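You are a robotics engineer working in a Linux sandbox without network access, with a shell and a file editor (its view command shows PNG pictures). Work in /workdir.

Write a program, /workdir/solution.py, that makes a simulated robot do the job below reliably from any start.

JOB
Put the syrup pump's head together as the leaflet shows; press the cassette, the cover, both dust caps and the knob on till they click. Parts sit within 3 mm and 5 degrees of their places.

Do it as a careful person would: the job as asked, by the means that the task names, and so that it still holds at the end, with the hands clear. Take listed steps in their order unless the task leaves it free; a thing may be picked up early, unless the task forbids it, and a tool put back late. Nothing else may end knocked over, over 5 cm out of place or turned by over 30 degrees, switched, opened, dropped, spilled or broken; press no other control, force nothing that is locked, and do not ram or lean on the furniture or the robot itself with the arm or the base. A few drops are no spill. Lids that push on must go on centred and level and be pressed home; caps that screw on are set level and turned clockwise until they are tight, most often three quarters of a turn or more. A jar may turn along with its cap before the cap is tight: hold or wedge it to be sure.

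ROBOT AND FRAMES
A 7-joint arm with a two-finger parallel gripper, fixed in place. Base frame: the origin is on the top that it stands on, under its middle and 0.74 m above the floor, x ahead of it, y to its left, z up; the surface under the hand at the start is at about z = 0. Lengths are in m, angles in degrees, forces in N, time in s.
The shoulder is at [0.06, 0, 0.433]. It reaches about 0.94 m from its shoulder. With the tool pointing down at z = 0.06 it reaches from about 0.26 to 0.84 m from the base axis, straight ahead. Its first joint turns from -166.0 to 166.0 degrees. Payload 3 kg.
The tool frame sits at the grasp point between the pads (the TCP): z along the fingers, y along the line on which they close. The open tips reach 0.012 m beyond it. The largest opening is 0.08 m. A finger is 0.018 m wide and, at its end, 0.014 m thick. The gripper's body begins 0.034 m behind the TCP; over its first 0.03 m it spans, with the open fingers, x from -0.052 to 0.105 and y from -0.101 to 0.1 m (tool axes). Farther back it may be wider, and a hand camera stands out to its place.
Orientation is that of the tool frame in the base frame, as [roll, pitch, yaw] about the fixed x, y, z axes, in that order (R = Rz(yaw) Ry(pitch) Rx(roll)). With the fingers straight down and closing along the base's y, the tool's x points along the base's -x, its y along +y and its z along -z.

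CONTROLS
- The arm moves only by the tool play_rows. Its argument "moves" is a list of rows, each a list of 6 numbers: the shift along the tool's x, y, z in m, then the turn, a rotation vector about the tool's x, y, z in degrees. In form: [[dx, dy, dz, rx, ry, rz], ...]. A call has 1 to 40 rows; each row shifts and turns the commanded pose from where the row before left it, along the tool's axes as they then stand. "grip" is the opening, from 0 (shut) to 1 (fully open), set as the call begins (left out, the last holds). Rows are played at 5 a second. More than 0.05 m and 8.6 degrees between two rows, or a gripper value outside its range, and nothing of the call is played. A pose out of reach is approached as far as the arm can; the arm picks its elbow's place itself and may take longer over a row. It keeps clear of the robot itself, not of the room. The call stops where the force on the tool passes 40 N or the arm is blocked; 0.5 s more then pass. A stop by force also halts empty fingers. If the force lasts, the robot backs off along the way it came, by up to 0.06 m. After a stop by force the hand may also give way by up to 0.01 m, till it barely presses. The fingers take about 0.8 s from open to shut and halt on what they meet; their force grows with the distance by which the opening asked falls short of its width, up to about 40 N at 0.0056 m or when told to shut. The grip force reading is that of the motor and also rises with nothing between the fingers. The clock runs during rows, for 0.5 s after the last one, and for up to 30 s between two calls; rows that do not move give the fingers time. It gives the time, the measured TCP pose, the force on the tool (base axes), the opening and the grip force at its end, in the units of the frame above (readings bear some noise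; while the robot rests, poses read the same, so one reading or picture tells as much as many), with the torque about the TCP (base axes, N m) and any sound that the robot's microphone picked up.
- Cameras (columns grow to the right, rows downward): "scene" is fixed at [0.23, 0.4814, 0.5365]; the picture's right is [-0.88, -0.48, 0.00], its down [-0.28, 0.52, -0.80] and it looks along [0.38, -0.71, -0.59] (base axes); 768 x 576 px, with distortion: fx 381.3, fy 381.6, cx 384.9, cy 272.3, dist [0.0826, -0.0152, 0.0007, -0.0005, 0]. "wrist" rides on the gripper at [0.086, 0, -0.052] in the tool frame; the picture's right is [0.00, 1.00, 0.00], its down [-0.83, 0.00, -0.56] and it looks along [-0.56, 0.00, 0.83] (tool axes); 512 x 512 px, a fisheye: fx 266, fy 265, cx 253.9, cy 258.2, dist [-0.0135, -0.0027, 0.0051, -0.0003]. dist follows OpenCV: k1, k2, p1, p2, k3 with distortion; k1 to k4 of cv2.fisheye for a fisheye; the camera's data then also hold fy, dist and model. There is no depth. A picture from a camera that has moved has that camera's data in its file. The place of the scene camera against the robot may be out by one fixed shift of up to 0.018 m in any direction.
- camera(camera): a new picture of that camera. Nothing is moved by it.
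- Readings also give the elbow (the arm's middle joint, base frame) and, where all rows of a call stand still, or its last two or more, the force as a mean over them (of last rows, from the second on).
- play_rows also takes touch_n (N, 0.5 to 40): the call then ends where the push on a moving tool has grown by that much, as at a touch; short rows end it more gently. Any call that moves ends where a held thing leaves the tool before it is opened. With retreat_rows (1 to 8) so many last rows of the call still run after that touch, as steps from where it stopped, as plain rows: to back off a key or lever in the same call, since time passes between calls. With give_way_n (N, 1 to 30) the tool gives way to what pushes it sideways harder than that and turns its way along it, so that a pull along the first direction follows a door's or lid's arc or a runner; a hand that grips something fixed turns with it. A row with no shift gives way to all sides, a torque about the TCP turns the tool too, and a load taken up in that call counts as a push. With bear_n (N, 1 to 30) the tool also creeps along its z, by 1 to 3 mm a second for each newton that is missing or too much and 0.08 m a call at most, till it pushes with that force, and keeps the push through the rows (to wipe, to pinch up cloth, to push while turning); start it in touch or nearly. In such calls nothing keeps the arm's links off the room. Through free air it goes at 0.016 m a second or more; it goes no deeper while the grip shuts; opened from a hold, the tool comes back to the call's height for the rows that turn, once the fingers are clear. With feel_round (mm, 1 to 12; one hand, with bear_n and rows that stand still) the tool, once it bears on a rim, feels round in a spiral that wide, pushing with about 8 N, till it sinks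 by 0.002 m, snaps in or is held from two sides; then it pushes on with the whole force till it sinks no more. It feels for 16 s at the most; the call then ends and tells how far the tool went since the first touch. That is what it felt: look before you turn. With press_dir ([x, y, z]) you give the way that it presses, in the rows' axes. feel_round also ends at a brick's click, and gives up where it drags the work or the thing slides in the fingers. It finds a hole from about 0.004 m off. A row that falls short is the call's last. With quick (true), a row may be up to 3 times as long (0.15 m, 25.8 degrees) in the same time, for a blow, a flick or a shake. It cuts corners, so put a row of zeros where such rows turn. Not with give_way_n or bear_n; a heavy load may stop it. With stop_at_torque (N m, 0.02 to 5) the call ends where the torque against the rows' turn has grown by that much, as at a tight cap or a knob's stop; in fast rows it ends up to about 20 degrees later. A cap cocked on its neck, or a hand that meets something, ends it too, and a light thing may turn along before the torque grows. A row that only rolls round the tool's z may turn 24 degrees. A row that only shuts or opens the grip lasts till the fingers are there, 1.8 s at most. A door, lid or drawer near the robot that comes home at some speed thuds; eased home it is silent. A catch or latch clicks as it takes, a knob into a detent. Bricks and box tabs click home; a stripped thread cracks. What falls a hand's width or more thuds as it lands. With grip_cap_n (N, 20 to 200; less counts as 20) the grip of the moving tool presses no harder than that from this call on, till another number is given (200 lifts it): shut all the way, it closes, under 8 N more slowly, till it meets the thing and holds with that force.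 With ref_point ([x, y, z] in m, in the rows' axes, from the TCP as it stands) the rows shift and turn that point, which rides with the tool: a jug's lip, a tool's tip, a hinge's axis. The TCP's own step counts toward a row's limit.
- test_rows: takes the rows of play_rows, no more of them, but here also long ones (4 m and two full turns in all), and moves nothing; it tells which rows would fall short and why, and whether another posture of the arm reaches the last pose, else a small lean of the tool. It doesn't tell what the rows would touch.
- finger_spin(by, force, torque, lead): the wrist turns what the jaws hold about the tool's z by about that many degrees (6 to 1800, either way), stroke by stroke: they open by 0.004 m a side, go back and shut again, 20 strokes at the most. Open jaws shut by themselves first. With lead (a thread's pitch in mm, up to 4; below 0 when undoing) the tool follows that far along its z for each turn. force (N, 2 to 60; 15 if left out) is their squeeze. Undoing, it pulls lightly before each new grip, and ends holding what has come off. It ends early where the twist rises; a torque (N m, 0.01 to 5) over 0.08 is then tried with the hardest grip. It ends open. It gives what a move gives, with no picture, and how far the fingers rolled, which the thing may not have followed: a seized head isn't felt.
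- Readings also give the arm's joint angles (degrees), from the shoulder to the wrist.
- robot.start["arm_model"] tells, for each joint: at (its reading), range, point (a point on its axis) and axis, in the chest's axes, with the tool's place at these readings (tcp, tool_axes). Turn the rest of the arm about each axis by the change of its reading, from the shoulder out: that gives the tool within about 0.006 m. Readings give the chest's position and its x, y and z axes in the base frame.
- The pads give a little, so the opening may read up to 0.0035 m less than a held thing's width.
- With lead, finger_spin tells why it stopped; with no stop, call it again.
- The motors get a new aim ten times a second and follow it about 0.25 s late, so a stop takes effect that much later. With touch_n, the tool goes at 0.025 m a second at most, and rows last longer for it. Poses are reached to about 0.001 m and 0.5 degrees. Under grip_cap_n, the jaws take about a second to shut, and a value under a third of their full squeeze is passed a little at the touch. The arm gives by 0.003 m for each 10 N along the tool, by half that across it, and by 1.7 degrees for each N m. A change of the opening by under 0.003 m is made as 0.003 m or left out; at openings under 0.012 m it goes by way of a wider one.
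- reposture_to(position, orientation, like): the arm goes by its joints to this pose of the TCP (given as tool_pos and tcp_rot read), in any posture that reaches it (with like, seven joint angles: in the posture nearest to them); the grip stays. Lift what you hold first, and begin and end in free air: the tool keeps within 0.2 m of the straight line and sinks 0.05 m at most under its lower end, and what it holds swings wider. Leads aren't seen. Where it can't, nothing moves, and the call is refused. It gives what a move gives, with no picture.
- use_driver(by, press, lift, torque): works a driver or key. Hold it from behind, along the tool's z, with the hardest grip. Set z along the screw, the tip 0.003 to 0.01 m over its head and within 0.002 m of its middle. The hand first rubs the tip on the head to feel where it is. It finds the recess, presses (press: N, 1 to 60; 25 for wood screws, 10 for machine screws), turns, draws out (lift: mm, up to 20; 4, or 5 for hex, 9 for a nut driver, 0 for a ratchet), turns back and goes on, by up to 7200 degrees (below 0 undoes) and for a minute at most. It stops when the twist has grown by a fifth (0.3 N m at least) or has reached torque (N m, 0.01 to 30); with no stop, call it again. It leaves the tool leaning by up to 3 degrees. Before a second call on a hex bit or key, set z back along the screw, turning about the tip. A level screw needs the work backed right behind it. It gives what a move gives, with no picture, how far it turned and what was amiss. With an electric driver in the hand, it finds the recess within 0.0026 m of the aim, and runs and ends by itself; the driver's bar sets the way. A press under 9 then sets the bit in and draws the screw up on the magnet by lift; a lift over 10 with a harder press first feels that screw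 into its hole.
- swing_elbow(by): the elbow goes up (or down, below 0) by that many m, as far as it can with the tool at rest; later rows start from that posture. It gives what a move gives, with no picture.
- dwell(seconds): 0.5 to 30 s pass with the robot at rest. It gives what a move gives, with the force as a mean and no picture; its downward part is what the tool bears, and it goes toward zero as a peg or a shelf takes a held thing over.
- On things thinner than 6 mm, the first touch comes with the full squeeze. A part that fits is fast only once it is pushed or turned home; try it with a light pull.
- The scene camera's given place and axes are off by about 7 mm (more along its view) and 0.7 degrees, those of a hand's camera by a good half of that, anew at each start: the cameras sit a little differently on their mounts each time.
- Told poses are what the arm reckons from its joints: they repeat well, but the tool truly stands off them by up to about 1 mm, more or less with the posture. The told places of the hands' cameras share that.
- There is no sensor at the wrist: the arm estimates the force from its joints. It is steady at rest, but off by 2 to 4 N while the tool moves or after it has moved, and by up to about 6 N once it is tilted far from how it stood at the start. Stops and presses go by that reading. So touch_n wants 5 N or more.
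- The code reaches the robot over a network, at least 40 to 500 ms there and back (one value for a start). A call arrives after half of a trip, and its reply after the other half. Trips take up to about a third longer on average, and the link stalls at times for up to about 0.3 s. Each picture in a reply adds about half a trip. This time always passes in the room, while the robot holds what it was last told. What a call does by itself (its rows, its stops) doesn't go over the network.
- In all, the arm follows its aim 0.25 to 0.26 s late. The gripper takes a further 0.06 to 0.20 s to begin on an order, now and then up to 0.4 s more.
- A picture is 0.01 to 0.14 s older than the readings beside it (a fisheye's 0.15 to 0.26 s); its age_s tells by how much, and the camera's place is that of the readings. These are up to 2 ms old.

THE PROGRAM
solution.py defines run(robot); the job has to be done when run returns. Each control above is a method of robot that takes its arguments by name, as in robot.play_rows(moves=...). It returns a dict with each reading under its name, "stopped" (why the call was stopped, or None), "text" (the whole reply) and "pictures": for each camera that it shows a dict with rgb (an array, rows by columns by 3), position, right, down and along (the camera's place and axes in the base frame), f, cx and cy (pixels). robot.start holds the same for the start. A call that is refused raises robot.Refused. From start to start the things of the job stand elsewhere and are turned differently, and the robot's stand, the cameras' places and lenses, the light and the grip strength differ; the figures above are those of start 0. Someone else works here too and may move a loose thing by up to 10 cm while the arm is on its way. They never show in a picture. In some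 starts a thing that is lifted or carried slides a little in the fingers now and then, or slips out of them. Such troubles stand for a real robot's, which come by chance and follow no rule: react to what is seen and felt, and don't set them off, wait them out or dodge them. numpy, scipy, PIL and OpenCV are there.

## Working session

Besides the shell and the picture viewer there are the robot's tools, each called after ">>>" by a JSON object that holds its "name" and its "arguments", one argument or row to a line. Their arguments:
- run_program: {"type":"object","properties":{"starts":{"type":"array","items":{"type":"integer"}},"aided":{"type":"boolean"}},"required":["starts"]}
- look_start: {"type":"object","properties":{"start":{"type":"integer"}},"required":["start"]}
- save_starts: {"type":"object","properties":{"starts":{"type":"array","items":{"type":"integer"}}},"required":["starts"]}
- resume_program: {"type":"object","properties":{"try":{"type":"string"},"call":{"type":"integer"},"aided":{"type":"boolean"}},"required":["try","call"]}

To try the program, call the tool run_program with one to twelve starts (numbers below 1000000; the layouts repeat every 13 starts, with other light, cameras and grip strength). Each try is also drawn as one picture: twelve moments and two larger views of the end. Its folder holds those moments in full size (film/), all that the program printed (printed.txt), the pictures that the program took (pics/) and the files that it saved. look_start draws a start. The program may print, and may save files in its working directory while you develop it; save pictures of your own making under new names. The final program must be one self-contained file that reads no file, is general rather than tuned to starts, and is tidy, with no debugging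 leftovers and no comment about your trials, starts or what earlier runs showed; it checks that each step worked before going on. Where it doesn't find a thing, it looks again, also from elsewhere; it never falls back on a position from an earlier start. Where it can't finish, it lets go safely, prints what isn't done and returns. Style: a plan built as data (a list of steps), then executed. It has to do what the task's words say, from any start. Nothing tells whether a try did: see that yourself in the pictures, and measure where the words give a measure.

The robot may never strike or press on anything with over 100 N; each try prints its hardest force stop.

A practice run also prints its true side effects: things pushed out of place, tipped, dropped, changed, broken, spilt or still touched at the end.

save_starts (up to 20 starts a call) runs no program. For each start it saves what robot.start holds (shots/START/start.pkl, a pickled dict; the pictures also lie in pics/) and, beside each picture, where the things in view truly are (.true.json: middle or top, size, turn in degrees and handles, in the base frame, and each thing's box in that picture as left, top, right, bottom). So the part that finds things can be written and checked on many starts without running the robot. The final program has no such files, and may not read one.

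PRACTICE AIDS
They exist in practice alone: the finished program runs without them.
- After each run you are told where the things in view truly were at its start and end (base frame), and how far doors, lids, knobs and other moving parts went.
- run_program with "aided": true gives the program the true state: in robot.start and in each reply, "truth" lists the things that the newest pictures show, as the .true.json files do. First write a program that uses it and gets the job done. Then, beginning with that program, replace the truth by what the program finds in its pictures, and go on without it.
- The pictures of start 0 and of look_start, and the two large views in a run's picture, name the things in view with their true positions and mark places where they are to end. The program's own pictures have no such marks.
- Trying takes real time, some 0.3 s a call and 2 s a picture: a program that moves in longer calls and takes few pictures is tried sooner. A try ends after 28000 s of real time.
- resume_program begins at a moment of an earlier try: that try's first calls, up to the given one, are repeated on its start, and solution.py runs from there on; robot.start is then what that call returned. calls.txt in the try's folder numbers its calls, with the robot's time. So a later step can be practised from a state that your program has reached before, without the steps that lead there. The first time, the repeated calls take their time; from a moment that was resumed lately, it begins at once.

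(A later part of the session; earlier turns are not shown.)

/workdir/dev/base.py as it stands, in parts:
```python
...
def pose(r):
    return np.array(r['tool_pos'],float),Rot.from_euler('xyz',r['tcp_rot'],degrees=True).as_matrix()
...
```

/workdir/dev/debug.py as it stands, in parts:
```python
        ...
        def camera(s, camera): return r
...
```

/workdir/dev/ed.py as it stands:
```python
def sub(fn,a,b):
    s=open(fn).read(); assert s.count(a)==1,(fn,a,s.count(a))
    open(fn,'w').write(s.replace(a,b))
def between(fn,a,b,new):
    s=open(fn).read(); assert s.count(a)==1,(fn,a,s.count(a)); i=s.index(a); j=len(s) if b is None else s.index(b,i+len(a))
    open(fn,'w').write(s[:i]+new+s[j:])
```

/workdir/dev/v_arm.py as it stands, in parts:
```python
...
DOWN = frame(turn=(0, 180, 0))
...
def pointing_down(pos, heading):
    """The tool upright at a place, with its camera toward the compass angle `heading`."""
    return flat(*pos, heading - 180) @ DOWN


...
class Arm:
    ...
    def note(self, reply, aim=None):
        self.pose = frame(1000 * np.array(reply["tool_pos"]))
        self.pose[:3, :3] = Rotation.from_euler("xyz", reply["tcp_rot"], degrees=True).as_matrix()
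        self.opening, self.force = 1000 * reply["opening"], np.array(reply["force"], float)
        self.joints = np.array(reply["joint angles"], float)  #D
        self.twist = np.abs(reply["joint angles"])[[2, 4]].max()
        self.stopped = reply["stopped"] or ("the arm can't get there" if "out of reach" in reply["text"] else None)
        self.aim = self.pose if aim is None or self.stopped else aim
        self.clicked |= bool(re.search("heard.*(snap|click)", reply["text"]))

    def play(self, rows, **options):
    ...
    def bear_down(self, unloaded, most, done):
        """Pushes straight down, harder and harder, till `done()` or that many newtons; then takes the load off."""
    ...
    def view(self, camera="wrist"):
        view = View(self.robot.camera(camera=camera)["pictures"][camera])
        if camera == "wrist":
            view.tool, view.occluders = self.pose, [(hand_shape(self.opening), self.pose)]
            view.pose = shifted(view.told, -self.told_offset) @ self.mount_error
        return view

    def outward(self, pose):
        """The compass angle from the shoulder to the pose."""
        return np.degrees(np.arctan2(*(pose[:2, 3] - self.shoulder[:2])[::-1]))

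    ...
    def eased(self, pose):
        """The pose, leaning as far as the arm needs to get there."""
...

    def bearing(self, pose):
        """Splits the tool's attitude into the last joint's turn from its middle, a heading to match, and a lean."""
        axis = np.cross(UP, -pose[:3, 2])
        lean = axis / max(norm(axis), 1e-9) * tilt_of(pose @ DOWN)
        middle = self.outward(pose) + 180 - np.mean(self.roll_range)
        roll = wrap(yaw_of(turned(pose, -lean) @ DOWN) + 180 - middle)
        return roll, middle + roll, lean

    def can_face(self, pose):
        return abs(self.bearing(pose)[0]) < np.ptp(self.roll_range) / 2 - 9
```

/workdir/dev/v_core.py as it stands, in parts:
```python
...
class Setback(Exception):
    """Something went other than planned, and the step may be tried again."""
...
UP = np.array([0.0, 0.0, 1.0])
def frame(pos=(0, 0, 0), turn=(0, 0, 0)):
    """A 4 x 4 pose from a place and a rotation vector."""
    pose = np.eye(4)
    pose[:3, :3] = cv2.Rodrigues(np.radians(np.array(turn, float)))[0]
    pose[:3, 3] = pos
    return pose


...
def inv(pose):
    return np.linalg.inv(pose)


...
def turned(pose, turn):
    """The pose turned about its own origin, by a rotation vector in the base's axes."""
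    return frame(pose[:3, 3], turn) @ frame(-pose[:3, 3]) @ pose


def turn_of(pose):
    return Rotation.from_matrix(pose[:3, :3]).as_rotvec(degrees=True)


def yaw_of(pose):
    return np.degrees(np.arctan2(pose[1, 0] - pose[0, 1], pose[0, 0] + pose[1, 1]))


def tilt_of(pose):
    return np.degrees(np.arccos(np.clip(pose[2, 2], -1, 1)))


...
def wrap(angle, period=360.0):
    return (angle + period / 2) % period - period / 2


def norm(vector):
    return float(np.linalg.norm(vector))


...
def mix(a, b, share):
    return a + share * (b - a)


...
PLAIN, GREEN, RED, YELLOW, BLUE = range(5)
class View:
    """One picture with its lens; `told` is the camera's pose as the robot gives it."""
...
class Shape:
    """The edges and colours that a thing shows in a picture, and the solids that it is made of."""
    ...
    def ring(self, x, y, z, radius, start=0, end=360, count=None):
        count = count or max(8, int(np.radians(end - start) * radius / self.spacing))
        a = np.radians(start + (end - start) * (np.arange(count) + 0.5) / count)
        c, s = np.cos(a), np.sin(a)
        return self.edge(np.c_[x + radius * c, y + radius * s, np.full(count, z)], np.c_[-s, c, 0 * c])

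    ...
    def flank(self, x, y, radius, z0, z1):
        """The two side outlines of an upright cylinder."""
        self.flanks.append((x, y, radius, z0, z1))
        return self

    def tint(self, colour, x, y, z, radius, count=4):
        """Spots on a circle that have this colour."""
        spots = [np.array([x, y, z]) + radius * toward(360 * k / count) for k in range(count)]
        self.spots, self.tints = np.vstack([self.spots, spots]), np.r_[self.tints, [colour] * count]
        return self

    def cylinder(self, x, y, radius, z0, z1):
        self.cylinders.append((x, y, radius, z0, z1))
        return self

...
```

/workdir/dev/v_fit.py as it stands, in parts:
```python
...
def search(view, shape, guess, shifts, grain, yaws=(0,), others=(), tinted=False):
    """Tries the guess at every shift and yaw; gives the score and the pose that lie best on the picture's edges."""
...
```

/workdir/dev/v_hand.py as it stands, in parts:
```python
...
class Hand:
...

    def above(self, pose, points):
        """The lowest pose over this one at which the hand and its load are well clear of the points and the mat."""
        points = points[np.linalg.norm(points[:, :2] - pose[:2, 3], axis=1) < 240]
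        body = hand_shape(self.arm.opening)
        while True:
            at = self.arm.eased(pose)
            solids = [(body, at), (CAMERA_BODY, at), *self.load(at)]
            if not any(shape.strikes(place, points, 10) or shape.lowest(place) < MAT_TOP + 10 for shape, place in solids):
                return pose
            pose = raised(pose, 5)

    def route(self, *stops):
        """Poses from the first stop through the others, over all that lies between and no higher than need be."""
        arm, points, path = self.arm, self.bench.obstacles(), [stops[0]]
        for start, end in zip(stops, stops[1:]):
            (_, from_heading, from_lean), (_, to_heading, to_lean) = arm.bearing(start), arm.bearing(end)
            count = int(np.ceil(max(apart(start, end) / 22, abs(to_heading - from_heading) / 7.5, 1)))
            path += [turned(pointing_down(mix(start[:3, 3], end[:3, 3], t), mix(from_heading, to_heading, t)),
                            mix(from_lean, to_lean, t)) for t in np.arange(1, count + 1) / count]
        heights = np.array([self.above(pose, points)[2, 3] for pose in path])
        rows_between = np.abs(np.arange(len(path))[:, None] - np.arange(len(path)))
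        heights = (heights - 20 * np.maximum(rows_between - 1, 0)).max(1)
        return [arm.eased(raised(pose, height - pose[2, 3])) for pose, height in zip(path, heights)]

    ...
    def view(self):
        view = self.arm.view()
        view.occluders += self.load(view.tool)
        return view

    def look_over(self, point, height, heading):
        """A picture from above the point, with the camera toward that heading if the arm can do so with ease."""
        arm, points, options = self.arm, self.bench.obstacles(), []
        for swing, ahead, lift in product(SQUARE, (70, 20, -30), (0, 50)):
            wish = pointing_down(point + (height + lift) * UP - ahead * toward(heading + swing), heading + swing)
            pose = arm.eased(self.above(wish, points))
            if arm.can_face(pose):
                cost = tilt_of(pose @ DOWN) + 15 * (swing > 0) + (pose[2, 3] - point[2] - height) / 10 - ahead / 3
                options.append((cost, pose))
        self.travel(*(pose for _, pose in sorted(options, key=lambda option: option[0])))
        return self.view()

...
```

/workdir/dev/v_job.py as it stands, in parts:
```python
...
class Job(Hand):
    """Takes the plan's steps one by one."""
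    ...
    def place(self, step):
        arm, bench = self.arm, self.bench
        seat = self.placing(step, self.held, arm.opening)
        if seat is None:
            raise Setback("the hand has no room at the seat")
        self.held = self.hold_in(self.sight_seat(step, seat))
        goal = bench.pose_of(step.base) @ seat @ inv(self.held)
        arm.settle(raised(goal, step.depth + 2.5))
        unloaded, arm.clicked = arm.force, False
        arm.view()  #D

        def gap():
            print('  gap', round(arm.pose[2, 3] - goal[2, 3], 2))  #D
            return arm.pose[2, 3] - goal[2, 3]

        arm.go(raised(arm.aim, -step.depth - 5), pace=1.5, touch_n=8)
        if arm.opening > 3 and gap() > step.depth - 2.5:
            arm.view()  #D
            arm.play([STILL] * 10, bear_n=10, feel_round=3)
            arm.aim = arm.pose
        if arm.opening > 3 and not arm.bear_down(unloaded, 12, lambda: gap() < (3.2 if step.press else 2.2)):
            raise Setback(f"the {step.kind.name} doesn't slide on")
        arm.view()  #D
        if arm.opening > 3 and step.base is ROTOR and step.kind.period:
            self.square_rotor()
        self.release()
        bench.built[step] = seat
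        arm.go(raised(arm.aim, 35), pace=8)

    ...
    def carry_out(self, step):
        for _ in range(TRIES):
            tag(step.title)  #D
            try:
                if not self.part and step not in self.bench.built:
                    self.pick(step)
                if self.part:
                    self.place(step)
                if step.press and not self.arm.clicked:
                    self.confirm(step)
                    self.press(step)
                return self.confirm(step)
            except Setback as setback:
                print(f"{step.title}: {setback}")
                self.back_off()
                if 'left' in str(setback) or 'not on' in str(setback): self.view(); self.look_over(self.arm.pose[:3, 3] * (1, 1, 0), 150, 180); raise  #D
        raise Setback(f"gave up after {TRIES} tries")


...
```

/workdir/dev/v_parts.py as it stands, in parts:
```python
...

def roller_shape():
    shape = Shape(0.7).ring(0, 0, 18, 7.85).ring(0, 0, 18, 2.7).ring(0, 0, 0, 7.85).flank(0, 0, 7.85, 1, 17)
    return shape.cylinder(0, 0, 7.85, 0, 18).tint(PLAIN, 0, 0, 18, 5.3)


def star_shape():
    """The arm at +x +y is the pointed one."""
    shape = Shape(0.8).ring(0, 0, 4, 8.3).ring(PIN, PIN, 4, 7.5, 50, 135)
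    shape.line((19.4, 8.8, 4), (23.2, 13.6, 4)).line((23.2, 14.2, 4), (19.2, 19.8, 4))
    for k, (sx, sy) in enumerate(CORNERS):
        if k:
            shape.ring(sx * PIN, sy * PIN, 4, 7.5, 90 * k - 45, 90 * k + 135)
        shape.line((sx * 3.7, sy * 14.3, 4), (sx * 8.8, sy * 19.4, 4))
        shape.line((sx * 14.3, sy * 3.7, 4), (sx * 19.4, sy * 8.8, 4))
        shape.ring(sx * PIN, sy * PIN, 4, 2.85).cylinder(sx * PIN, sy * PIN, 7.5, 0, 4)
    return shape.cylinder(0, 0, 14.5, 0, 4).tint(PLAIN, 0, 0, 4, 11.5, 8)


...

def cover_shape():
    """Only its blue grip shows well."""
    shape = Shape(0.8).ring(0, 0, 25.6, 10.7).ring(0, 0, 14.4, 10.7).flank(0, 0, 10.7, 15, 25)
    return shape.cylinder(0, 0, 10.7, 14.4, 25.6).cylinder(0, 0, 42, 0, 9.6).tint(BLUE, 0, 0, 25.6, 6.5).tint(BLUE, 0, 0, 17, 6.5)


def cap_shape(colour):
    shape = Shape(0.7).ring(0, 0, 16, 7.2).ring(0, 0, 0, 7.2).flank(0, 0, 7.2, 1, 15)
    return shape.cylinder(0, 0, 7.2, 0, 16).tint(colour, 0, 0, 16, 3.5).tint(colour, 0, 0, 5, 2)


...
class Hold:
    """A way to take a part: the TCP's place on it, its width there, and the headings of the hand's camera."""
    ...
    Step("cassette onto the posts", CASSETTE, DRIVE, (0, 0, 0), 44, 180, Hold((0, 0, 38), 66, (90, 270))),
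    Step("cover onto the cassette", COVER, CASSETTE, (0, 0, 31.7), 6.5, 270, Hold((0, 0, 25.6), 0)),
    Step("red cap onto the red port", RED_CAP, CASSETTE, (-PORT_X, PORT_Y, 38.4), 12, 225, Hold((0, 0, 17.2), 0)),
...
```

```bash
cd /workdir/dev; python3 - <<'E'
from ed import *
between('v_parts.py','def roller_shape','def star_shape','''def roller_shape():
    shape = Shape(0.7).ring(0, 0, 18, 7.95).ring(0, 0, 18, 2.65).ring(0, 0, 1, 8).flank(0, 0, 7.9, 1, 17)
    return shape.cylinder(0, 0, 7.95, 1, 18).cylinder(0, 0, 7, 0, 1).tint(PLAIN, 0, 0, 18, 5.3)


''')
between('v_parts.py','def cover_shape','def cap_shape','''def cover_shape():
    """Only its blue grip shows well."""
    shape = Shape(0.8).ring(0, 0, 26, 10.1).ring(0, 0, 14, 10.7).flank(0, 0, 10.7, 15, 25)
    shape.cylinder(0, 0, 10.1, 25, 26).cylinder(0, 0, 10.7, 14, 25).cylinder(0, 0, 42, 0, 9.6)
    return shape.tint(BLUE, 0, 0, 26, 6.5).tint(BLUE, 0, 0, 17, 6.5)


''')
sub('v_parts.py','Hold((0, 0, 25.6), 0))','Hold((0, 0, 26), 0))')
# lean in the tool's own axes
between('v_arm.py','    def bearing(self, pose):','    def can_face','''    def bearing(self, pose):
        """Splits the tool's attitude into the last joint's turn from its middle, a heading to match, and a lean."""
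        axis = np.cross(UP, -pose[:3, 2])
        lean = axis / max(norm(axis), 1e-9) * tilt_of(pose @ DOWN)
        middle = self.outward(pose) + 180 - np.mean(self.roll_range)
        roll = wrap(yaw_of(turned(pose, -lean) @ DOWN) + 180 - middle)
        return roll, middle + roll, lean @ pose[:3, :3]

''')
sub('v_hand.py','''            path += [turned(pointing_down(mix(start[:3, 3], end[:3, 3], t), mix(from_heading, to_heading, t)),
                            mix(from_lean, to_lean, t)) for t in np.arange(1, count + 1) / count]''','''            path += [pointing_down(mix(start[:3, 3], end[:3, 3], t), mix(from_heading, to_heading, t))
                     @ frame(turn=mix(from_lean, to_lean, t)) for t in np.arange(1, count + 1) / count]''')
sub('v_hand.py','''abs(to_heading - from_heading) / 7.5, 1)))''','''abs(to_heading - from_heading) / 7.5,
                                    norm(to_lean - from_lean) / 7.5, 1)))''')
sub('v_hand.py','''            pose = arm.eased(self.above(wish, points))
            if arm.can_face(pose):
                cost = tilt_of(pose @ DOWN) + 15''','''            pose = arm.eased(self.above(wish @ self.level(), points))
            if arm.can_face(pose):
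                cost = tilt_of(pose @ inv(wish @ self.level())) + 15''')
sub('v_hand.py','''    def above(self, pose, points):''','''    def level(self):
        """The tool's lean at which the held part is level."""
        return frame(turn=(0, np.degrees(np.arctan2(self.held[0, 2], -self.held[2, 2])) if self.part else 0, 0))

    def above(self, pose, points):''')
sub('v_arm.py','''        self.clicked |= bool(re.search("heard.*(snap|click)", reply["text"]))
''','''        self.listen(reply)

    def listen(self, reply):
        self.clicked |= bool(re.search("heard.*(snap|click)", reply["text"]))
        return reply
''')
sub('v_arm.py','View(self.robot.camera(camera=camera)["pictures"][camera])','View(self.listen(self.robot.camera(camera=camera))["pictures"][camera])')
sub('v_job.py','''        if arm.opening > 3 and not arm.bear_down(unloaded, 12, lambda: gap() < (3.2 if step.press else 2.2)):
            raise Setback(f"the {step.kind.name} doesn't slide on")
''','''        if arm.opening > 3:
            arm.bear_down(unloaded, 12, lambda: gap() < (3.2 if step.press else 2.2))
        if arm.opening > 3 and gap() > min(6, step.depth - 1.5):
            raise Setback(f"the {step.kind.name} doesn't slide on")
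''')
sub('v_job.py',"if 'left' in str(setback) or 'not on' in str(setback): self.view(); self.look_over(self.arm.pose[:3, 3] * (1, 1, 0), 150, 180); raise  #D","if 'left' in str(setback): self.view(); self.look_over(self.arm.pose[:3, 3] * (1, 1, 0), 150, 180)  #D")
E
grep -n "cost = tilt_of" v_hand.py; cat > t.py <<'E'
from lib import *
class A(Arm):
    def __init__(s): s.shoulder=np.array([60,0,433.]); s.roll_range=[-166+37,166+37]
a=A()
for h,l in ((30,(0,25,0)),(-100,(10,-20,0))):
    p=pointing_down((400,50,60),h)@frame(turn=l); print(a.bearing(p))
j=Job.__new__(Job); j.part=1; j.held=inv(pointing_down((0,0,26),45)@frame(turn=(0,25,0))); print(turn_of(j.level()))
E
python3 t.py; python3 ev.py 013_start6 014_start13 014_start25 014_start17 014_start14 | tail -32 | cut -c1-250; python3 build.py
```

```text
87:                cost = tilt_of(pose @ inv(wish @ self.level())) + 15 * (swing > 0) + (pose[2, 3] - point[2] - height) / 10 - ahead / 3
(np.float64(-121.36588612403258), np.float64(30.0), array([-0., 25.,  0.]))
(np.float64(108.63411387596739), np.float64(260.0), array([ 10., -20.,  -0.]))
[ 0. 25.  0.]
014_start25 11 6.0s ['knob 1.87', 'red cap 1.67', 'roller 1.63', 'roller 1.54', 'yellow cap 1.50', 'roller 1.47', 'rotor 1.38', 'FALSE knob 1.16', 'cassette 1.14']
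014_start25 59 4.8s ['star plate 1.59']
014_start25 61 4.3s ['star plate 1.68']
014_start25 63 4.8s ['star plate 1.58']
014_start25 65 4.5s ['star plate 1.59']
014_start25 67 4.9s ['star plate 1.55']
014_start17 9 6.4s ['star plate 1.73', 'roller 1.69', 'roller 1.68', 'roller 1.59', 'roller 1.40', 'rotor 1.40']
014_start17 10 8.7s ['cover 1.69', 'cassette 1.69', 'red cap 1.65', 'yellow cap 1.52']
014_start17 11 5.6s ['knob 1.86', 'red cap 1.71', 'roller 1.63', 'roller 1.61', 'yellow cap 1.56', 'roller 1.55', 'rotor 1.49', 'FALSE roller 1.05']
014_start17 58 4.7s ['star plate 1.74']
014_start17 60 4.6s ['star plate 1.74']
014_start17 62 4.6s ['star plate 1.73']
014_start17 64 4.5s ['star plate 1.72']
014_start17 66 4.3s ['star plate 1.72']
014_start14 9 5.3s ['roller 1.66', 'star plate 1.63', 'roller 1.61', 'roller 1.60', 'rotor 1.50', 'roller 1.41']
014_start14 10 8.9s ['red cap 1.67', 'cassette 1.67', 'cover 1.65', 'yellow cap 1.58']
014_start14 11 6.6s ['knob 1.86', 'red cap 1.69', 'roller 1.67', 'roller 1.60', 'yellow cap 1.51', 'roller 1.51', 'rotor 1.47', 'FALSE knob 1.18', 'FALSE knob 1.08']
014_start14 58 4.3s ['star plate 1.70']
014_start14 60 4.2s ['star plate 1.69']
014_start14 62 4.2s ['star plate 1.64']
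014_start14 64 4.2s ['star plate 1.65']
014_start14 66 5.4s ['star plate 1.66']
rotor true 9 min [0.52 0.76 0.99 1.32] max [0.6  0.96 1.   1.54]
roller true 31 min [0.56 0.81 0.74 1.4 ] max [0.82 0.96 1.   1.71]
roller false 1 min [0.39 0.66 1.   1.05] max [0.39 0.66 1.   1.05]
star plate true 23 min [0.68 0.87 1.   1.55] max [0.77 0.99 1.   1.74]
cassette true 7 min [0.45 0.67 1.   1.14] max [0.77 0.97 1.   1.69]
cover true 5 min [0.73 0.9  1.   1.63] max [0.74 0.95 1.   1.69]
red cap true 9 min [0.67 0.93 1.   1.59] max [0.76 1.   1.   1.76]
yellow cap true 9 min [0.6  0.85 1.   1.5 ] max [0.71 0.96 1.   1.66]
knob true 5 min [0.82 1.   1.   1.82] max [0.87 1.   1.   1.87]
knob false 4 min [0.31 0.69 0.59 1.04] max [0.47 0.78 1.   1.18]
1403 lines
```

>>> {"name": "run_program", "arguments": {
  "starts": [18,25,17,5,22],
  "aided": true
}}

```text
start 18: the program ran to its end; ended at 103 s after 58 calls; force stops 0; side effects: none; picture: runs/015_start18/film.png
truly, at the start (base frame, m): pump drive middle [0.499, -0.112, 0.063], turned 179.0 degrees; pump rotor middle [0.674, -0.115, 0.027], turned 179.0 degrees; pump roller middle [0.771, -0.007, 0.019], turned 89.0 degrees; pump roller middle [0.716, -0.006, 0.019], turned 89.0 degrees; pump roller middle [0.661, -0.005, 0.019], turned 89.0 degrees; pump roller middle [0.606, -0.004, 0.019], turned 89.0 degrees; star plate middle [0.769, -0.117, 0.021], turned 179.0 degrees; tube cassette middle [0.294, -0.111, 0.035], turned 179.0 degrees; clear pump cover middle [0.236, 0.027, 0.023], turned 89.0 degrees; red dust cap middle [0.326, 0.026, 0.019], turned 89.0 degrees; yellow dust cap middle [0.381, 0.025, 0.019], turned 89.0 degrees; speed knob middle [0.461, 0.023, 0.019], turned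 89.0 degrees; green parts board middle [0.5, -0.052, 0.01], turned 179.0 degrees
truly, at the end (base frame, m): pump drive middle [0.499, -0.112, 0.063], turned 179.0 degrees; pump rotor middle [0.674, -0.115, 0.027], turned 179.0 degrees; pump roller middle [0.771, -0.007, 0.019], turned 89.0 degrees; pump roller middle [0.716, -0.006, 0.019], turned 89.0 degrees; pump roller middle [0.661, -0.005, 0.019], turned 89.0 degrees; pump roller middle [0.606, -0.004, 0.019], turned 89.0 degrees; star plate middle [0.769, -0.117, 0.021], turned 179.0 degrees; tube cassette middle [0.294, -0.111, 0.035], turned 179.0 degrees; clear pump cover middle [0.236, 0.027, 0.023], turned 89.0 degrees; red dust cap middle [0.326, 0.026, 0.019], turned 89.0 degrees; yellow dust cap middle [0.381, 0.025, 0.019], turned 89.0 degrees; speed knob middle [0.461, 0.023, 0.019], turned 89.0 degrees; dosing pump leaflet middle [0.122, -0.341, 0.133], turned -175.0 degrees; cola syrup canister middle [0.13, -0.595, 0.043], turned 0.0 degrees; lime syrup canister middle [0.205, -0.595, 0.043], turned 0.0 degrees; tonic syrup canister middle [0.28, -0.595, 0.043], turned 0.0 degrees
 74.82 yaw -1.03 tilt 0.05) 0.31282296776771545
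   . t50.4 p[530.4 -71.  329.8] e[-1.  -0.8 -0.2] r[-0.1 -0.1 -0. ] F[-0.1 -0.2 -0.3] o80.1 J[13, -4, -21, 140, -2, 44, -57]
   . t57.2 p[ 367.5 -308.6  329.1] e[-0.2 -0.1 -0.9] r[-0.1 -0.1  0.1] F[-0.1  0.4  1.2] o80.1 J[-23, -11, -22, 147, -6, 43, 89]
   view 9
   . t58.3 p[ 367.2 -308.8  330. ] e[-0.3 -0.2  0. ] r[ 0.  0. -0.] F[-0.1 -0.6  0.7] o80.1 J[-23, -11, -22, 147, -6, 44, 89]
   . t67.1 p[366.  308.6 330.8] e[-1.7  0.1  0.8] r[-0.  -0.1  0.3] F[-0.5 -1.1  1.4] o80.1 J[67, -12, -22, 147, -6, 44, -80]
   . t67.9 p[366.1 308.6 330.8] e[-1.6  0.1  0.8] r[ 0.1 -0.1  0.3] F[-0.5 -1.3  1.6] o80.1 J[67, -12, -22, 147, -6, 44, -80]
   view 10
   . t69.0 p[366.1 308.6 330.8] e[0. 0. 0.] r[-0. -0.  0.] F[-0.2 -1.2  1.6] o80.1 J[67, -12, -22, 147, -6, 44, -80]
   . t76.2 p[368.3 307.9 330.7] e[ 0.6 -0.6  0.7] r[-0.3  0.   0.1] F[ 0.3 -0.4  1. ] o80.1 J[48, -10, -3, 147, -1, 44, 96]
   view 11
  case [(0.41, '(482.06 -27.05 72.30 yaw 180.00 tilt 0.00)'), (0.32, '(452.06 -72.05 72.30 yaw -88.00 tilt 0.00)')]
   . t82.8 p[527.  -80.9 180.3] e[-0.2 -0.3 -2. ] r[0.4 0.1 0.1] F[-1.2 -0.7  1.1] o80.1 J[20, 18, -26, 141, 21, 24, 24]
   view 12
  drive (467.29 -28.34 71.40 yaw -0.47 tilt 0.02) 0.2022964209318161
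   . t85.4 p[525.8 -80.4 330.4] e[-1.2  0.5  0.4] r[-0.3 -0.1 -0.4] F[ 0.5  0.3 -0.1] o80.1 J[24, -6, -34, 140, -4, 44, 43]
   . t92.8 p[  80.6 -468.8  330.4] e[-2.8  3.9  0.4] r[-0.3  0.1 -0.4] F[0.7 0.6 1.1] o80.1 J[-2, -43, -82, 137, -50, 61, -61]
   view 13
   . t93.9 p[  80.6 -468.8  330.4] e[0. 0. 0.] r[-0. -0. -0.] F[0.6 0.5 0.8] o80.1 J[-2, -43, -82, 137, -50, 61, -61]
   . t100.7 p[  83.9 -472.9  330.7] e[ 0.5 -0.2  0.7] r[ 0.  -0.1  0. ] F[-0.8 -0.3  0.7] o80.1 J[-24, -10, -63, 140, -12, 45, 92]
   view 14
   . t101.8 p[  83.8 -472.9  330.7] e[-0.1  0.   0. ] r[-0.  0.  0.] F[-0.9 -0.3  0.5] o80.1 J[-24, -10, -63, 140, -12, 45, 92]
  no way to (83.35 472.71 330.00 yaw 170.00 tilt 0.00)
   . t102.8 p[  83.8 -472.9  330.7] e[-0.1  0.   0. ] r[-0.  0.  0.] F[-0.7 -0.3  0.5] o80.1 J[-24, -10, -63, 140, -12, 45, 92]
  no way to (83.35 472.71 330.00 yaw -10.00 tilt 0.00)
Stopped: the drive is nowhere to be seen. Not done: rotor onto the shaft; first roller onto its pin; second roller onto its pin; third roller onto its pin; fourth roller onto its pin; star plate over the pins; cassette onto the posts; cover onto the cassette; red cap onto the red port; yellow cap onto the yellow port; knob onto the spindle

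start 25: the program ran to its end; ended at 386 s after 218 calls; force stops 0; side effects: dp roller3 is still touched; picture: runs/015_start25/film.png
truly, at the start (base frame, m): pump drive middle [0.453, -0.124, 0.063], turned 180.0 degrees; pump rotor middle [0.628, -0.125, 0.027], turned 180.0 degrees; pump roller middle [0.724, -0.015, 0.019], turned 90.0 degrees; pump roller middle [0.669, -0.015, 0.019], turned 90.0 degrees; pump roller middle [0.614, -0.015, 0.019], turned 90.0 degrees; pump roller middle [0.559, -0.014, 0.019], turned 90.0 degrees; star plate middle [0.723, -0.125, 0.021], turned 180.0 degrees; tube cassette middle [0.248, -0.125, 0.035], turned 180.0 degrees; clear pump cover middle [0.189, 0.013, 0.023], turned 90.0 degrees; red dust cap middle [0.279, 0.012, 0.019], turned 90.0 degrees; yellow dust cap middle [0.334, 0.012, 0.019], turned 90.0 degrees; speed knob middle [0.414, 0.011, 0.019], turned 90.0 degrees; green parts board middle [0.453, -0.064, 0.01], turned 180.0 degrees
truly, at the end (base frame, m): pump drive middle [0.453, -0.124, 0.063], turned 180.0 degrees; pump rotor middle [0.475, -0.136, 0.091], turned 180.0 degrees; pump roller middle [0.489, -0.15, 0.088], turned 88.0 degrees; pump roller middle [0.461, -0.15, 0.088], turned 83.0 degrees; pump roller middle [0.49, -0.123, 0.088], turned 136.0 degrees; pump roller middle [0.46, -0.12, 0.251], turned -45.0 degrees; star plate middle [0.723, -0.125, 0.021], turned 180.0 degrees; tube cassette middle [0.248, -0.125, 0.035], turned 180.0 degrees; clear pump cover middle [0.189, 0.013, 0.023], turned 90.0 degrees; red dust cap middle [0.279, 0.012, 0.019], turned 90.0 degrees; yellow dust cap middle [0.334, 0.012, 0.019], turned 90.0 degrees; speed knob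 middle [0.414, 0.011, 0.019], turned 90.0 degrees; green parts board middle [0.453, -0.064, 0.01], turned 180.0 degrees; dosing pump leaflet middle [0.239, -0.352, 0.133], turned 175.0 degrees
   view 57 [pump roller in tool [49.5 -1.1 11.7] tilt 0]
   . t368.6 p[ 462.4 -124.5  111.9] e[ 0.5 -1.  19.2] r[-0.3 -0.3 -0. ] F[1.  0.9 1. ] o15.0 J[-85, 57, 58, 128, -46, 60, -125] stopped in row 10: the force on the tool changed by as much as was asked; the commanded pose now lies on the row's line, as far along as the tool got
  gap 16.73
  gap 16.73
   . t369.9 p[ 462.4 -124.2  111.8] e[-0.1  0.3  1.4] r[-0.1 -0.1  0. ] F[1.3 0.  2.6] o15.0 J[-85, 57, 58, 128, -46, 60, -125]
  gap 16.63
   . t371.1 p[ 462.6 -124.   111.1] e[-0.1  0.5  2.2] r[ 0.  0. -0.] F[-1.5  1.4  8. ] o15.0 J[-85, 57, 58, 128, -46, 60, -125]
  gap 15.93
   . t372.5 p[ 462.6 -123.8  110.5] e[0.  0.6 3.1] r[-0.1 -0.   0. ] F[-2.3 -0.1 11.1] o15.0 J[-85, 57, 58, 128, -46, 60, -125]
  gap 15.33
   . t373.7 p[ 462.6 -124.   110. ] e[0.2 0.5 4.1] r[-0.  -0.1  0.1] F[-1.3  2.3 11.3] o15.0 J[-85, 58, 58, 128, -46, 60, -125]
  gap 14.83
   . t375.0 p[ 462.7 -124.   109.5] e[0.4 0.3 5.1] r[-0.2 -0.3  0.1] F[-1.4  1.  13.8] o15.0 J[-85, 57, 58, 128, -46, 60, -125]
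  gap 14.33
   . t376.3 p[ 463.3 -123.8  110. ] e[0.6 0.2 0.5] r[-0.2 -0.2  0. ] F[ 1.2 -1.2  0.8] o15.0 J[-85, 57, 58, 128, -46, 60, -125]
  gap 14.83
  gap 14.83
fourth roller onto its pin: the roller doesn't slide on
   . t378.2 p[ 463.1 -123.2  139.6] e[-0.2  0.6 -0.4] r[0.3 0.3 0. ] F[ 1.6  0.4 -3.2] o15.0 J[-88, 55, 62, 129, -43, 62, -126]
== fourth roller onto its pin
fourth roller onto its pin: the hand has no room at the seat
   . t380.2 p[ 463.  -122.4  168.9] e[-0.1  0.8 -0.7] r[0.3 0.1 0.1] F[-0.2  0.8 -0.4] o15.0 J[-90, 52, 66, 130, -40, 64, -127]
== fourth roller onto its pin
fourth roller onto its pin: the hand has no room at the seat
   . t382.1 p[ 462.  -121.5  198.8] e[-1.   0.9 -0.1] r[0.3 0.1 0.1] F[-0.3 -0.1 -3.2] o15.0 J[-94, 51, 71, 131, -38, 68, -127]
== fourth roller onto its pin
fourth roller onto its pin: the hand has no room at the seat
   . t384.1 p[ 461.4 -121.4  228.5] e[-0.6  0.1 -0.3] r[ 0. -0.  0.] F[-0.4  0.8 -2.8] o15.0 J[-97, 49, 76, 131, -35, 70, -128]
== fourth roller onto its pin
fourth roller onto its pin: the hand has no room at the seat
   . t386.1 p[ 460.8 -121.7  258. ] e[-0.6 -0.3 -0.5] r[ 0. -0.  0.] F[-1.   0.7 -1.6] o15.0 J[-100, 47, 80, 131, -32, 73, -128]
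Stopped: gave up after 6 tries. Not done: fourth roller onto its pin; star plate over the pins; cassette onto the posts; cover onto the cassette; red cap onto the red port; yellow cap onto the yellow port; knob onto the spindle

start 17: the program ran to its end; ended at 748 s after 462 calls; force stops 0; side effects: none; picture: runs/015_start17/film.png
truly, at the start (base frame, m): pump drive middle [0.46, -0.116, 0.063], turned -178.0 degrees; pump rotor middle [0.635, -0.11, 0.027], turned -178.0 degrees; pump roller middle [0.726, 0.002, 0.019], turned 92.0 degrees; pump roller middle [0.672, 0.001, 0.019], turned 92.0 degrees; pump roller middle [0.617, -0.001, 0.019], turned 92.0 degrees; pump roller middle [0.562, -0.003, 0.019], turned 92.0 degrees; star plate middle [0.73, -0.108, 0.021], turned -178.0 degrees; tube cassette middle [0.255, -0.124, 0.035], turned -178.0 degrees; clear pump cover middle [0.191, 0.011, 0.023], turned 92.0 degrees; red dust cap middle [0.281, 0.014, 0.019], turned 92.0 degrees; yellow dust cap middle [0.336, 0.016, 0.019], turned 92.0 degrees; speed knob middle [0.416, 0.018, 0.019], turned 92.0 degrees; green parts board middle [0.458, -0.056, 0.01], turned -178.0 degrees; dosing pump leaflet middle [0.225, -0.344, 0.133], turned 177.0 degrees
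truly, at the end (base frame, m): pump drive middle [0.46, -0.116, 0.063], turned -178.0 degrees; pump rotor middle [0.482, -0.127, 0.091], turned -179.0 degrees; star plate middle [0.481, -0.127, 0.099], turned -178.0 degrees; tube cassette middle [0.482, -0.119, 0.097], turned -178.0 degrees; clear pump cover middle [0.191, 0.011, 0.023], turned 92.0 degrees; red dust cap middle [0.281, 0.014, 0.019], turned 92.0 degrees; yellow dust cap middle [0.336, 0.016, 0.019], turned 92.0 degrees; speed knob middle [0.416, 0.018, 0.019], turned 92.0 degrees; green parts board middle [0.458, -0.056, 0.01], turned -178.0 degrees; dosing pump leaflet middle [0.225, -0.344, 0.133], turned 177.0 degrees
  -0.4 -0.1] r[ 0.3 -0.2  0.1] F[-1.1  0.6  2.2] o38.1 J[-14, 27, 4, 172, 31, 4, 31]
   view 83
cover onto the cassette: the cover is not where it was
   . t700.5 p[211.7 -55.8  65.7] e[0.1 0.  0. ] r[-0.  0.  0.] F[-1.1  0.6  2.5] o45.1 J[-14, 27, 4, 172, 31, 4, 31]
   . t702.5 p[211.6 -55.9  95.7] e[-0.1 -0.1  0. ] r[-0.2  0.1  0. ] F[ 1.3  0.8 -1.1] o45.1 J[1, 18, -12, 172, 22, 20, 38]
== cover onto the cassette
   . t709.0 p[ 668.  -122.1  159. ] e[-0.1 -0.1 -1. ] r[-0.3  0.2 -0.1] F[-1.9  1.2 -0.5] o45.1 J[6, 38, -18, 110, 18, 35, 65]
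   view 84
  loose [('knob', 416, 18, 10, 1.87), ('knob', 190, 11, 10, 1.66), ('yellow cap', 337, 16, 10, 1.54), ('red cap', 282, 14, 10, 1.54)]
   . t715.9 p[ 269.  -136.7  160.3] e[0.7 0.1 0.3] r[-0.1 -0.2  0.1] F[-0.6  0.2 -0.2] o45.1 J[-2, -2, -33, 173, -3, 21, 56]
   view 85
  loose [('knob', 416, 18, 10, 1.87), ('cover', 192, 11, 10, 1.71), ('red cap', 282, 14, 10, 1.66), ('yellow cap', 337, 16, 10, 1.56)]
   . t720.8 p[253.  -22.2  66.3] e[-0.6 -0.   0.2] r[0.3 0.2 0.1] F[-0.8  1.6  1.3] o45.1 J[-9, 27, 8, 173, 21, -6, 6]
   view 86
cover onto the cassette: the cover is not where it was
   . t723.3 p[253.  -22.2  66.4] e[0.  0.  0.1] r[-0.  0.  0.] F[-0.5  1.7  1.2] o52.1 J[-9, 27, 8, 173, 21, -6, 6]
   . t725.3 p[252.9 -21.7  96.5] e[-0.1  0.5  0.1] r[-0.1 -0.3 -0.2] F[-1.1  0.   0. ] o52.1 J[6, 17, -5, 173, 23, 11, 6]
== cover onto the cassette
   . t731.6 p[ 667.3 -122.   160.2] e[-0.8 -0.   0.2] r[-0.2 -0.2 -0.1] F[-0.7  1.  -0.8] o52.1 J[11, 38, -22, 110, 24, 36, 61]
   view 87
  loose [('knob', 416, 18, 10, 1.87), ('red cap', 282, 14, 10, 1.66), ('yellow cap', 337, 16, 10, 1.56)]
   . t738.4 p[ 269.3 -137.6  161.4] e[ 1.  -0.8  1.4] r[0.  0.1 0.3] F[1.7 1.1 0.1] o52.1 J[6, -2, -40, 173, -4, 22, 57]
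   view 88
  loose [('knob', 416, 18, 10, 1.87), ('cover', 192, 11, 10, 1.7), ('red cap', 282, 14, 10, 1.61), ('yellow cap', 337, 16, 10, 1.49)]
   . t743.4 p[253.4 -21.4  66.1] e[-0.2  0.8  0. ] r[-0.1  0.2  0. ] F[0.3 1.  1.1] o52.1 J[-9, 28, 12, 171, 36, -6, -5]
   view 89
cover onto the cassette: the cover is not where it was
   . t746.0 p[253.3 -21.5  66. ] e[-0.1 -0.1 -0.1] r[ 0. -0.  0.] F[0.5 0.9 0.8] o59.1 J[-9, 28, 12, 171, 36, -6, -5]
   . t748.0 p[253.3 -22.   96. ] e[ 0.  -0.5  0. ] r[ 0.3 -0.3 -0.1] F[-0.8  0.3 -0.4] o59.1 J[14, 17, -9, 172, 33, 12, -1]
Stopped: gave up after 6 tries. Not done: cover onto the cassette; red cap onto the red port; yellow cap onto the yellow port; knob onto the spindle

start 5: the program ran to its end; ended at 864 s after 463 calls; force stops 0; side effects: none; picture: runs/015_start5/film.png
truly, at the start (base frame, m): pump drive middle [0.499, -0.112, 0.063], turned 179.0 degrees; pump rotor middle [0.674, -0.115, 0.027], turned 179.0 degrees; pump roller middle [0.771, -0.007, 0.019], turned 89.0 degrees; pump roller middle [0.716, -0.006, 0.019], turned 89.0 degrees; pump roller middle [0.661, -0.005, 0.019], turned 89.0 degrees; pump roller middle [0.606, -0.004, 0.019], turned 89.0 degrees; star plate middle [0.769, -0.117, 0.021], turned 179.0 degrees; tube cassette middle [0.294, -0.111, 0.035], turned 179.0 degrees; clear pump cover middle [0.236, 0.027, 0.023], turned 89.0 degrees; red dust cap middle [0.326, 0.026, 0.019], turned 89.0 degrees; yellow dust cap middle [0.381, 0.025, 0.019], turned 89.0 degrees; speed knob middle [0.461, 0.023, 0.019], turned 89.0 degrees; green parts board middle [0.5, -0.052, 0.01], turned 179.0 degrees
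truly, at the end (base frame, m): pump drive middle [0.499, -0.112, 0.063], turned 179.0 degrees; pump rotor middle [0.521, -0.125, 0.091], turned -180.0 degrees; pump roller middle [0.507, -0.111, 0.088], turned 92.0 degrees; pump roller middle [0.536, -0.111, 0.088], turned 136.0 degrees; star plate middle [0.521, -0.126, 0.099], turned -180.0 degrees; tube cassette middle [0.521, -0.117, 0.097], turned 179.0 degrees; clear pump cover middle [0.521, -0.125, 0.117], turned 164.0 degrees; red dust cap middle [0.553, -0.074, 0.119], turned 149.0 degrees; yellow dust cap middle [0.491, -0.073, 0.12], turned 89.0 degrees; speed knob middle [0.43, -0.075, 0.081], turned 164.0 degrees; green parts board middle [0.5, -0.052, 0.01], turned 179.0 degrees; dosing pump leaflet middle [0.122, -0.341, 0.133], turned -175.0 degrees; three line pump unit middle [0.43, -0.595, 0.03], turned 0.0 degrees; mixing block middle [0.618, -0.595, 0.03], turned 0.0 degrees
]
   . t825.2 p[429.9 -75.1 104.9] e[-0.3 -0.6 -0.1] r[-0.  0.  0.] F[-0.2 -1.5  1.3] o23.0 J[-16, 23, 1, 156, -15, 1, 1]
   . t826.9 p[429.3 -74.9 104.2] e[-0.5 -0.6 -0.5] r[-0.  0.  0.] F[ 0.5 -1.7  1.3] o23.0 J[-16, 23, 1, 156, -15, 1, 1]
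   view 117 [speed knob in tool [-0.7 -0.1  8.2] tilt 0]
   . t830.5 p[429.7 -74.7  90.9] e[-0.1 -0.4  3.2] r[-0.  0.  0.] F[ 0.5 -2.3  2.3] o23.0 J[-14, 26, -1, 155, -15, -1, 2] stopped in row 11: the force on the tool changed by as much as was asked; the commanded pose now lies on the row's line, as far along as the tool got
  gap 0.89
  gap 0.89
   . t832.0 p[429.8 -74.7  90.7] e[ 0.1  0.  -0.2] r[-0. -0.  0.] F[ 0.3 -2.4  2.5] o23.0 J[-14, 26, -1, 155, -15, -1, 2]
  gap 0.69
  gap 0.69
   view 118 [speed knob in tool [-0.2 -0.3  7.7] tilt 0]
   . t834.5 p[429.8 -74.7  90.7] e[ 0.1  0.  -0.2] r[-0. -0.  0.] F[ 0.4 -2.4  2.4] o29.0 J[-14, 26, -1, 155, -15, -1, 2]
   . t836.8 p[429.2 -74.7 125.9] e[-0.5  0.   0. ] r[-0. -0.  0.] F[-0.2 -1.7  1.4] o29.0 J[-18, 18, 3, 157, -14, 5, 0]
   view 119
   . t840.5 p[499.  -76.3 152.3] e[-0.1  0.3 -0.4] r[0.  0.2 0.4] F[-0.6 -1.8  0.6] o29.0 J[-20, 18, 8, 146, -10, 16, -2]
   view 120
  seated (-0.23 0.07 1.00 yaw 0.00 tilt 0.00) [0.7, 0.68]
   . t843.3 p[499.  -76.4 152.3] e[ 0.  -0.1  0. ] r[-0.  0. -0.] F[-0.6 -1.7  0.5] o0.0 J[-20, 18, 8, 146, -10, 16, -2]
   . t846.5 p[428.8 -74.9 117.3] e[-0.3  0.1  0.2] r[ 0.   0.1 -0. ] F[-0.2 -1.1 -0.3] o0.0 J[-17, 20, 3, 157, -14, 4, 0]
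   . t849.6 p[429.7 -74.8 103.7] e[0.6 0.2 2.6] r[ 0.   0.1 -0. ] F[ 0.9 -1.9  1.2] o0.0 J[-16, 23, 1, 156, -14, 2, 0] stopped in row 11: the force on the tool changed by as much as was asked; the commanded pose now lies on the row's line, as far along as the tool got
   . t851.1 p[429.3 -75.  102.5] e[-0.5 -0.1  0.3] r[0. 0. 0.] F[ 0.2 -3.1  2.1] o0.0 J[-16, 23, 1, 156, -14, 2, 0] heard: snap
   . t852.5 p[428.8 -74.8 102.4] e[-0.5  0.2 -0.1] r[0. 0. 0.] F[ 0.3 -2.7  2.1] o0.0 J[-16, 23, 1, 156, -14, 1, 0]
  pressed True -0.7214316682191395
   . t854.5 p[428.  -75.1 132.6] e[-1.3 -0.1  0.1] r[-0.  -0.2  0. ] F[ 1.7 -2.1  1.5] o0.0 J[-19, 16, 5, 158, -13, 6, -1]
   view 121
   . t858.4 p[498.4 -76.3 147.7] e[-0.7 -0.2 -0. ] r[-0.  -0.1  0. ] F[ 0.1 -2.1  1.3] o0.0 J[-20, 19, 8, 146, -10, 15, -2]
   view 122
  seated (0.03 0.20 -1.05 yaw -0.00 tilt 0.00) [0.9, 0.74]
   . t863.8 p[ 518.  -194.4  192.6] e[-1.3  0.   0.2] r[ 0.1 -0.5  0.1] F[-0.4 -1.8  3.1] o0.0 J[-12, 17, -10, 138, 8, 25, 62]
   view 123

start 22: the program ran to its end; ended at 926 s after 480 calls; force stops 0; side effects: none; picture: runs/015_start22/film.png
truly, at the start (base frame, m): pump drive middle [0.301, -0.414, 0.063], turned 135.0 degrees; pump rotor middle [0.424, -0.537, 0.027], turned 135.0 degrees; pump roller middle [0.569, -0.527, 0.019], turned 45.0 degrees; pump roller middle [0.53, -0.488, 0.019], turned 45.0 degrees; pump roller middle [0.491, -0.449, 0.019], turned 45.0 degrees; pump roller middle [0.453, -0.41, 0.019], turned 45.0 degrees; star plate middle [0.491, -0.605, 0.021], turned 135.0 degrees; tube cassette middle [0.154, -0.27, 0.035], turned 135.0 degrees; clear pump cover middle [0.209, -0.131, 0.023], turned 45.0 degrees; red dust cap middle [0.272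, -0.194, 0.019], turned 45.0 degrees; yellow dust cap middle [0.311, -0.233, 0.019], turned 45.0 degrees; speed knob middle [0.368, -0.29, 0.019], turned 45.0 degrees
truly, at the end (base frame, m): pump drive middle [0.301, -0.414, 0.063], turned 135.0 degrees; pump rotor middle [0.308, -0.438, 0.091], turned 135.0 degrees; star plate middle [0.308, -0.438, 0.099], turned 135.0 degrees; tube cassette middle [0.313, -0.432, 0.097], turned 135.0 degrees; clear pump cover middle [0.308, -0.438, 0.117], turned -8.0 degrees; red dust cap middle [0.366, -0.424, 0.119], turned 104.0 degrees; yellow dust cap middle [0.322, -0.38, 0.12], turned 45.0 degrees; speed knob middle [0.277, -0.339, 0.081], turned 120.0 degrees; green parts board middle [0.343, -0.371, 0.01], turned 135.0 degrees; dosing pump leaflet middle [-0.099, -0.36, 0.133], turned 146.0 degrees; mixing block middle [0.051, -0.822, 0.03], turned -45.0 degrees; three line pump unit middle [-0.081, -0.689, 0.03], turned -45.0 degrees
] stopped in row 13: the force on the tool changed by as much as was asked; the commanded pose now lies on the row's line, as far along as the tool got
  gap 1.12
  gap 1.12
   . t888.1 p[ 276.2 -338.3   90.3] e[ 0.   0.  -0.1] r[-0.1 -0.1  0. ] F[-0.8  0.   0.9] o23.1 J[-61, 27, 1, 151, -12, 2, -3]
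  gap 1.02
  gap 1.02
   view 122 [speed knob in tool [-1.1  0.1  7.3] tilt 0]
   . t890.8 p[ 276.2 -338.3   90.3] e[ 0.   0.  -0.1] r[-0.1 -0.1  0. ] F[-0.7 -0.2  0.2] o28.2 J[-61, 27, 1, 151, -12, 2, -3]
   . t893.1 p[ 276.  -338.3  124.7] e[-0.2  0.  -0.7] r[-0.1 -0.1  0. ] F[0.1 0.7 0. ] o28.2 J[-64, 20, 4, 153, -11, 7, -4]
   view 123
   . t897.0 p[ 326.5 -387.9  153.1] e[ 0.3 -0.2  0.3] r[-0.  0. -0.] F[-1.   0.1  1.5] o28.2 J[-64, 21, 7, 142, -8, 18, -5]
   view 124
  seated (-0.29 0.15 0.53 yaw 0.00 tilt 0.00) [0.89, 0.82]
   . t899.7 p[ 326.6 -387.9  153. ] e[ 0.1  0.  -0.1] r[-0. -0. -0.] F[-0.9  0.1  1.4] o0.0 J[-64, 21, 7, 142, -8, 18, -5]
   . t903.0 p[ 276.6 -337.9  117.2] e[ 0.   0.4 -0. ] r[0.1 0.1 0.1] F[0.4 0.3 0.6] o0.0 J[-63, 21, 3, 153, -11, 6, -4]
   . t906.0 p[ 277.2 -338.7  103.7] e[ 0.6 -0.4  2.5] r[0.1 0.1 0.1] F[-0.3  1.3  2.6] o0.0 J[-62, 24, 2, 152, -11, 4, -4] stopped in row 11: the force on the tool changed by as much as was asked; the commanded pose now lies on the row's line, as far along as the tool got
   . t907.5 p[ 277.1 -338.6  103.7] e[-0.  -0.   1.5] r[-0.1 -0.1  0. ] F[-0.5  0.9  5.2] o0.0 J[-62, 24, 2, 152, -11, 4, -4]
   . t909.0 p[ 277.1 -338.6  103.6] e[ 0.1 -0.1  2.9] r[-0.1 -0.1  0. ] F[ 0.5 -0.1  7.2] o0.0 J[-62, 24, 2, 152, -11, 4, -4]
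   . t910.5 p[ 277.1 -338.7  103.6] e[ 0.1 -0.1  4.4] r[-0.1 -0.1  0. ] F[0.1 0.4 9.7] o0.0 J[-62, 24, 2, 152, -11, 4, -4]
   . t912.0 p[ 276.8 -338.3  102.7] e[-0.2  0.3  5. ] r[-0.1 -0.1  0. ] F[-2.5  1.2 15.4] o0.0 J[-62, 24, 2, 152, -11, 4, -4] heard: snap
   . t913.5 p[ 276.  -337.6  102.5] e[-0.8  0.7 -0.2] r[-0.1 -0.1  0. ] F[-0.4 -1.   0.3] o0.0 J[-62, 24, 2, 152, -11, 4, -4]
  pressed True -0.7233271928875666
   . t915.6 p[ 276.3 -337.8  132.2] e[-0.5  0.5 -0.5] r[-0.1 -0.1  0. ] F[-1.3  1.5 -0.5] o0.0 J[-64, 18, 4, 154, -10, 8, -5]
   view 125
   . t919.5 p[ 325.7 -386.7  153. ] e[-0.5  1.   0.2] r[-0.3 -0.3 -0.1] F[0.1 0.7 0.8] o0.0 J[-63, 20, 6, 142, -7, 17, -5]
   view 126
  seated (-0.27 0.31 -0.98 yaw 0.00 tilt 0.00) [0.79, 0.75]
   . t925.1 p[ 257.9 -487.3  192.7] e[-0.3 -0.5  0.2] r[-0.1  0.1 -0. ] F[ 1.   1.3 -1. ] o0.0 J[-56, 21, -11, 132, 8, 28, 61]
   view 127
```

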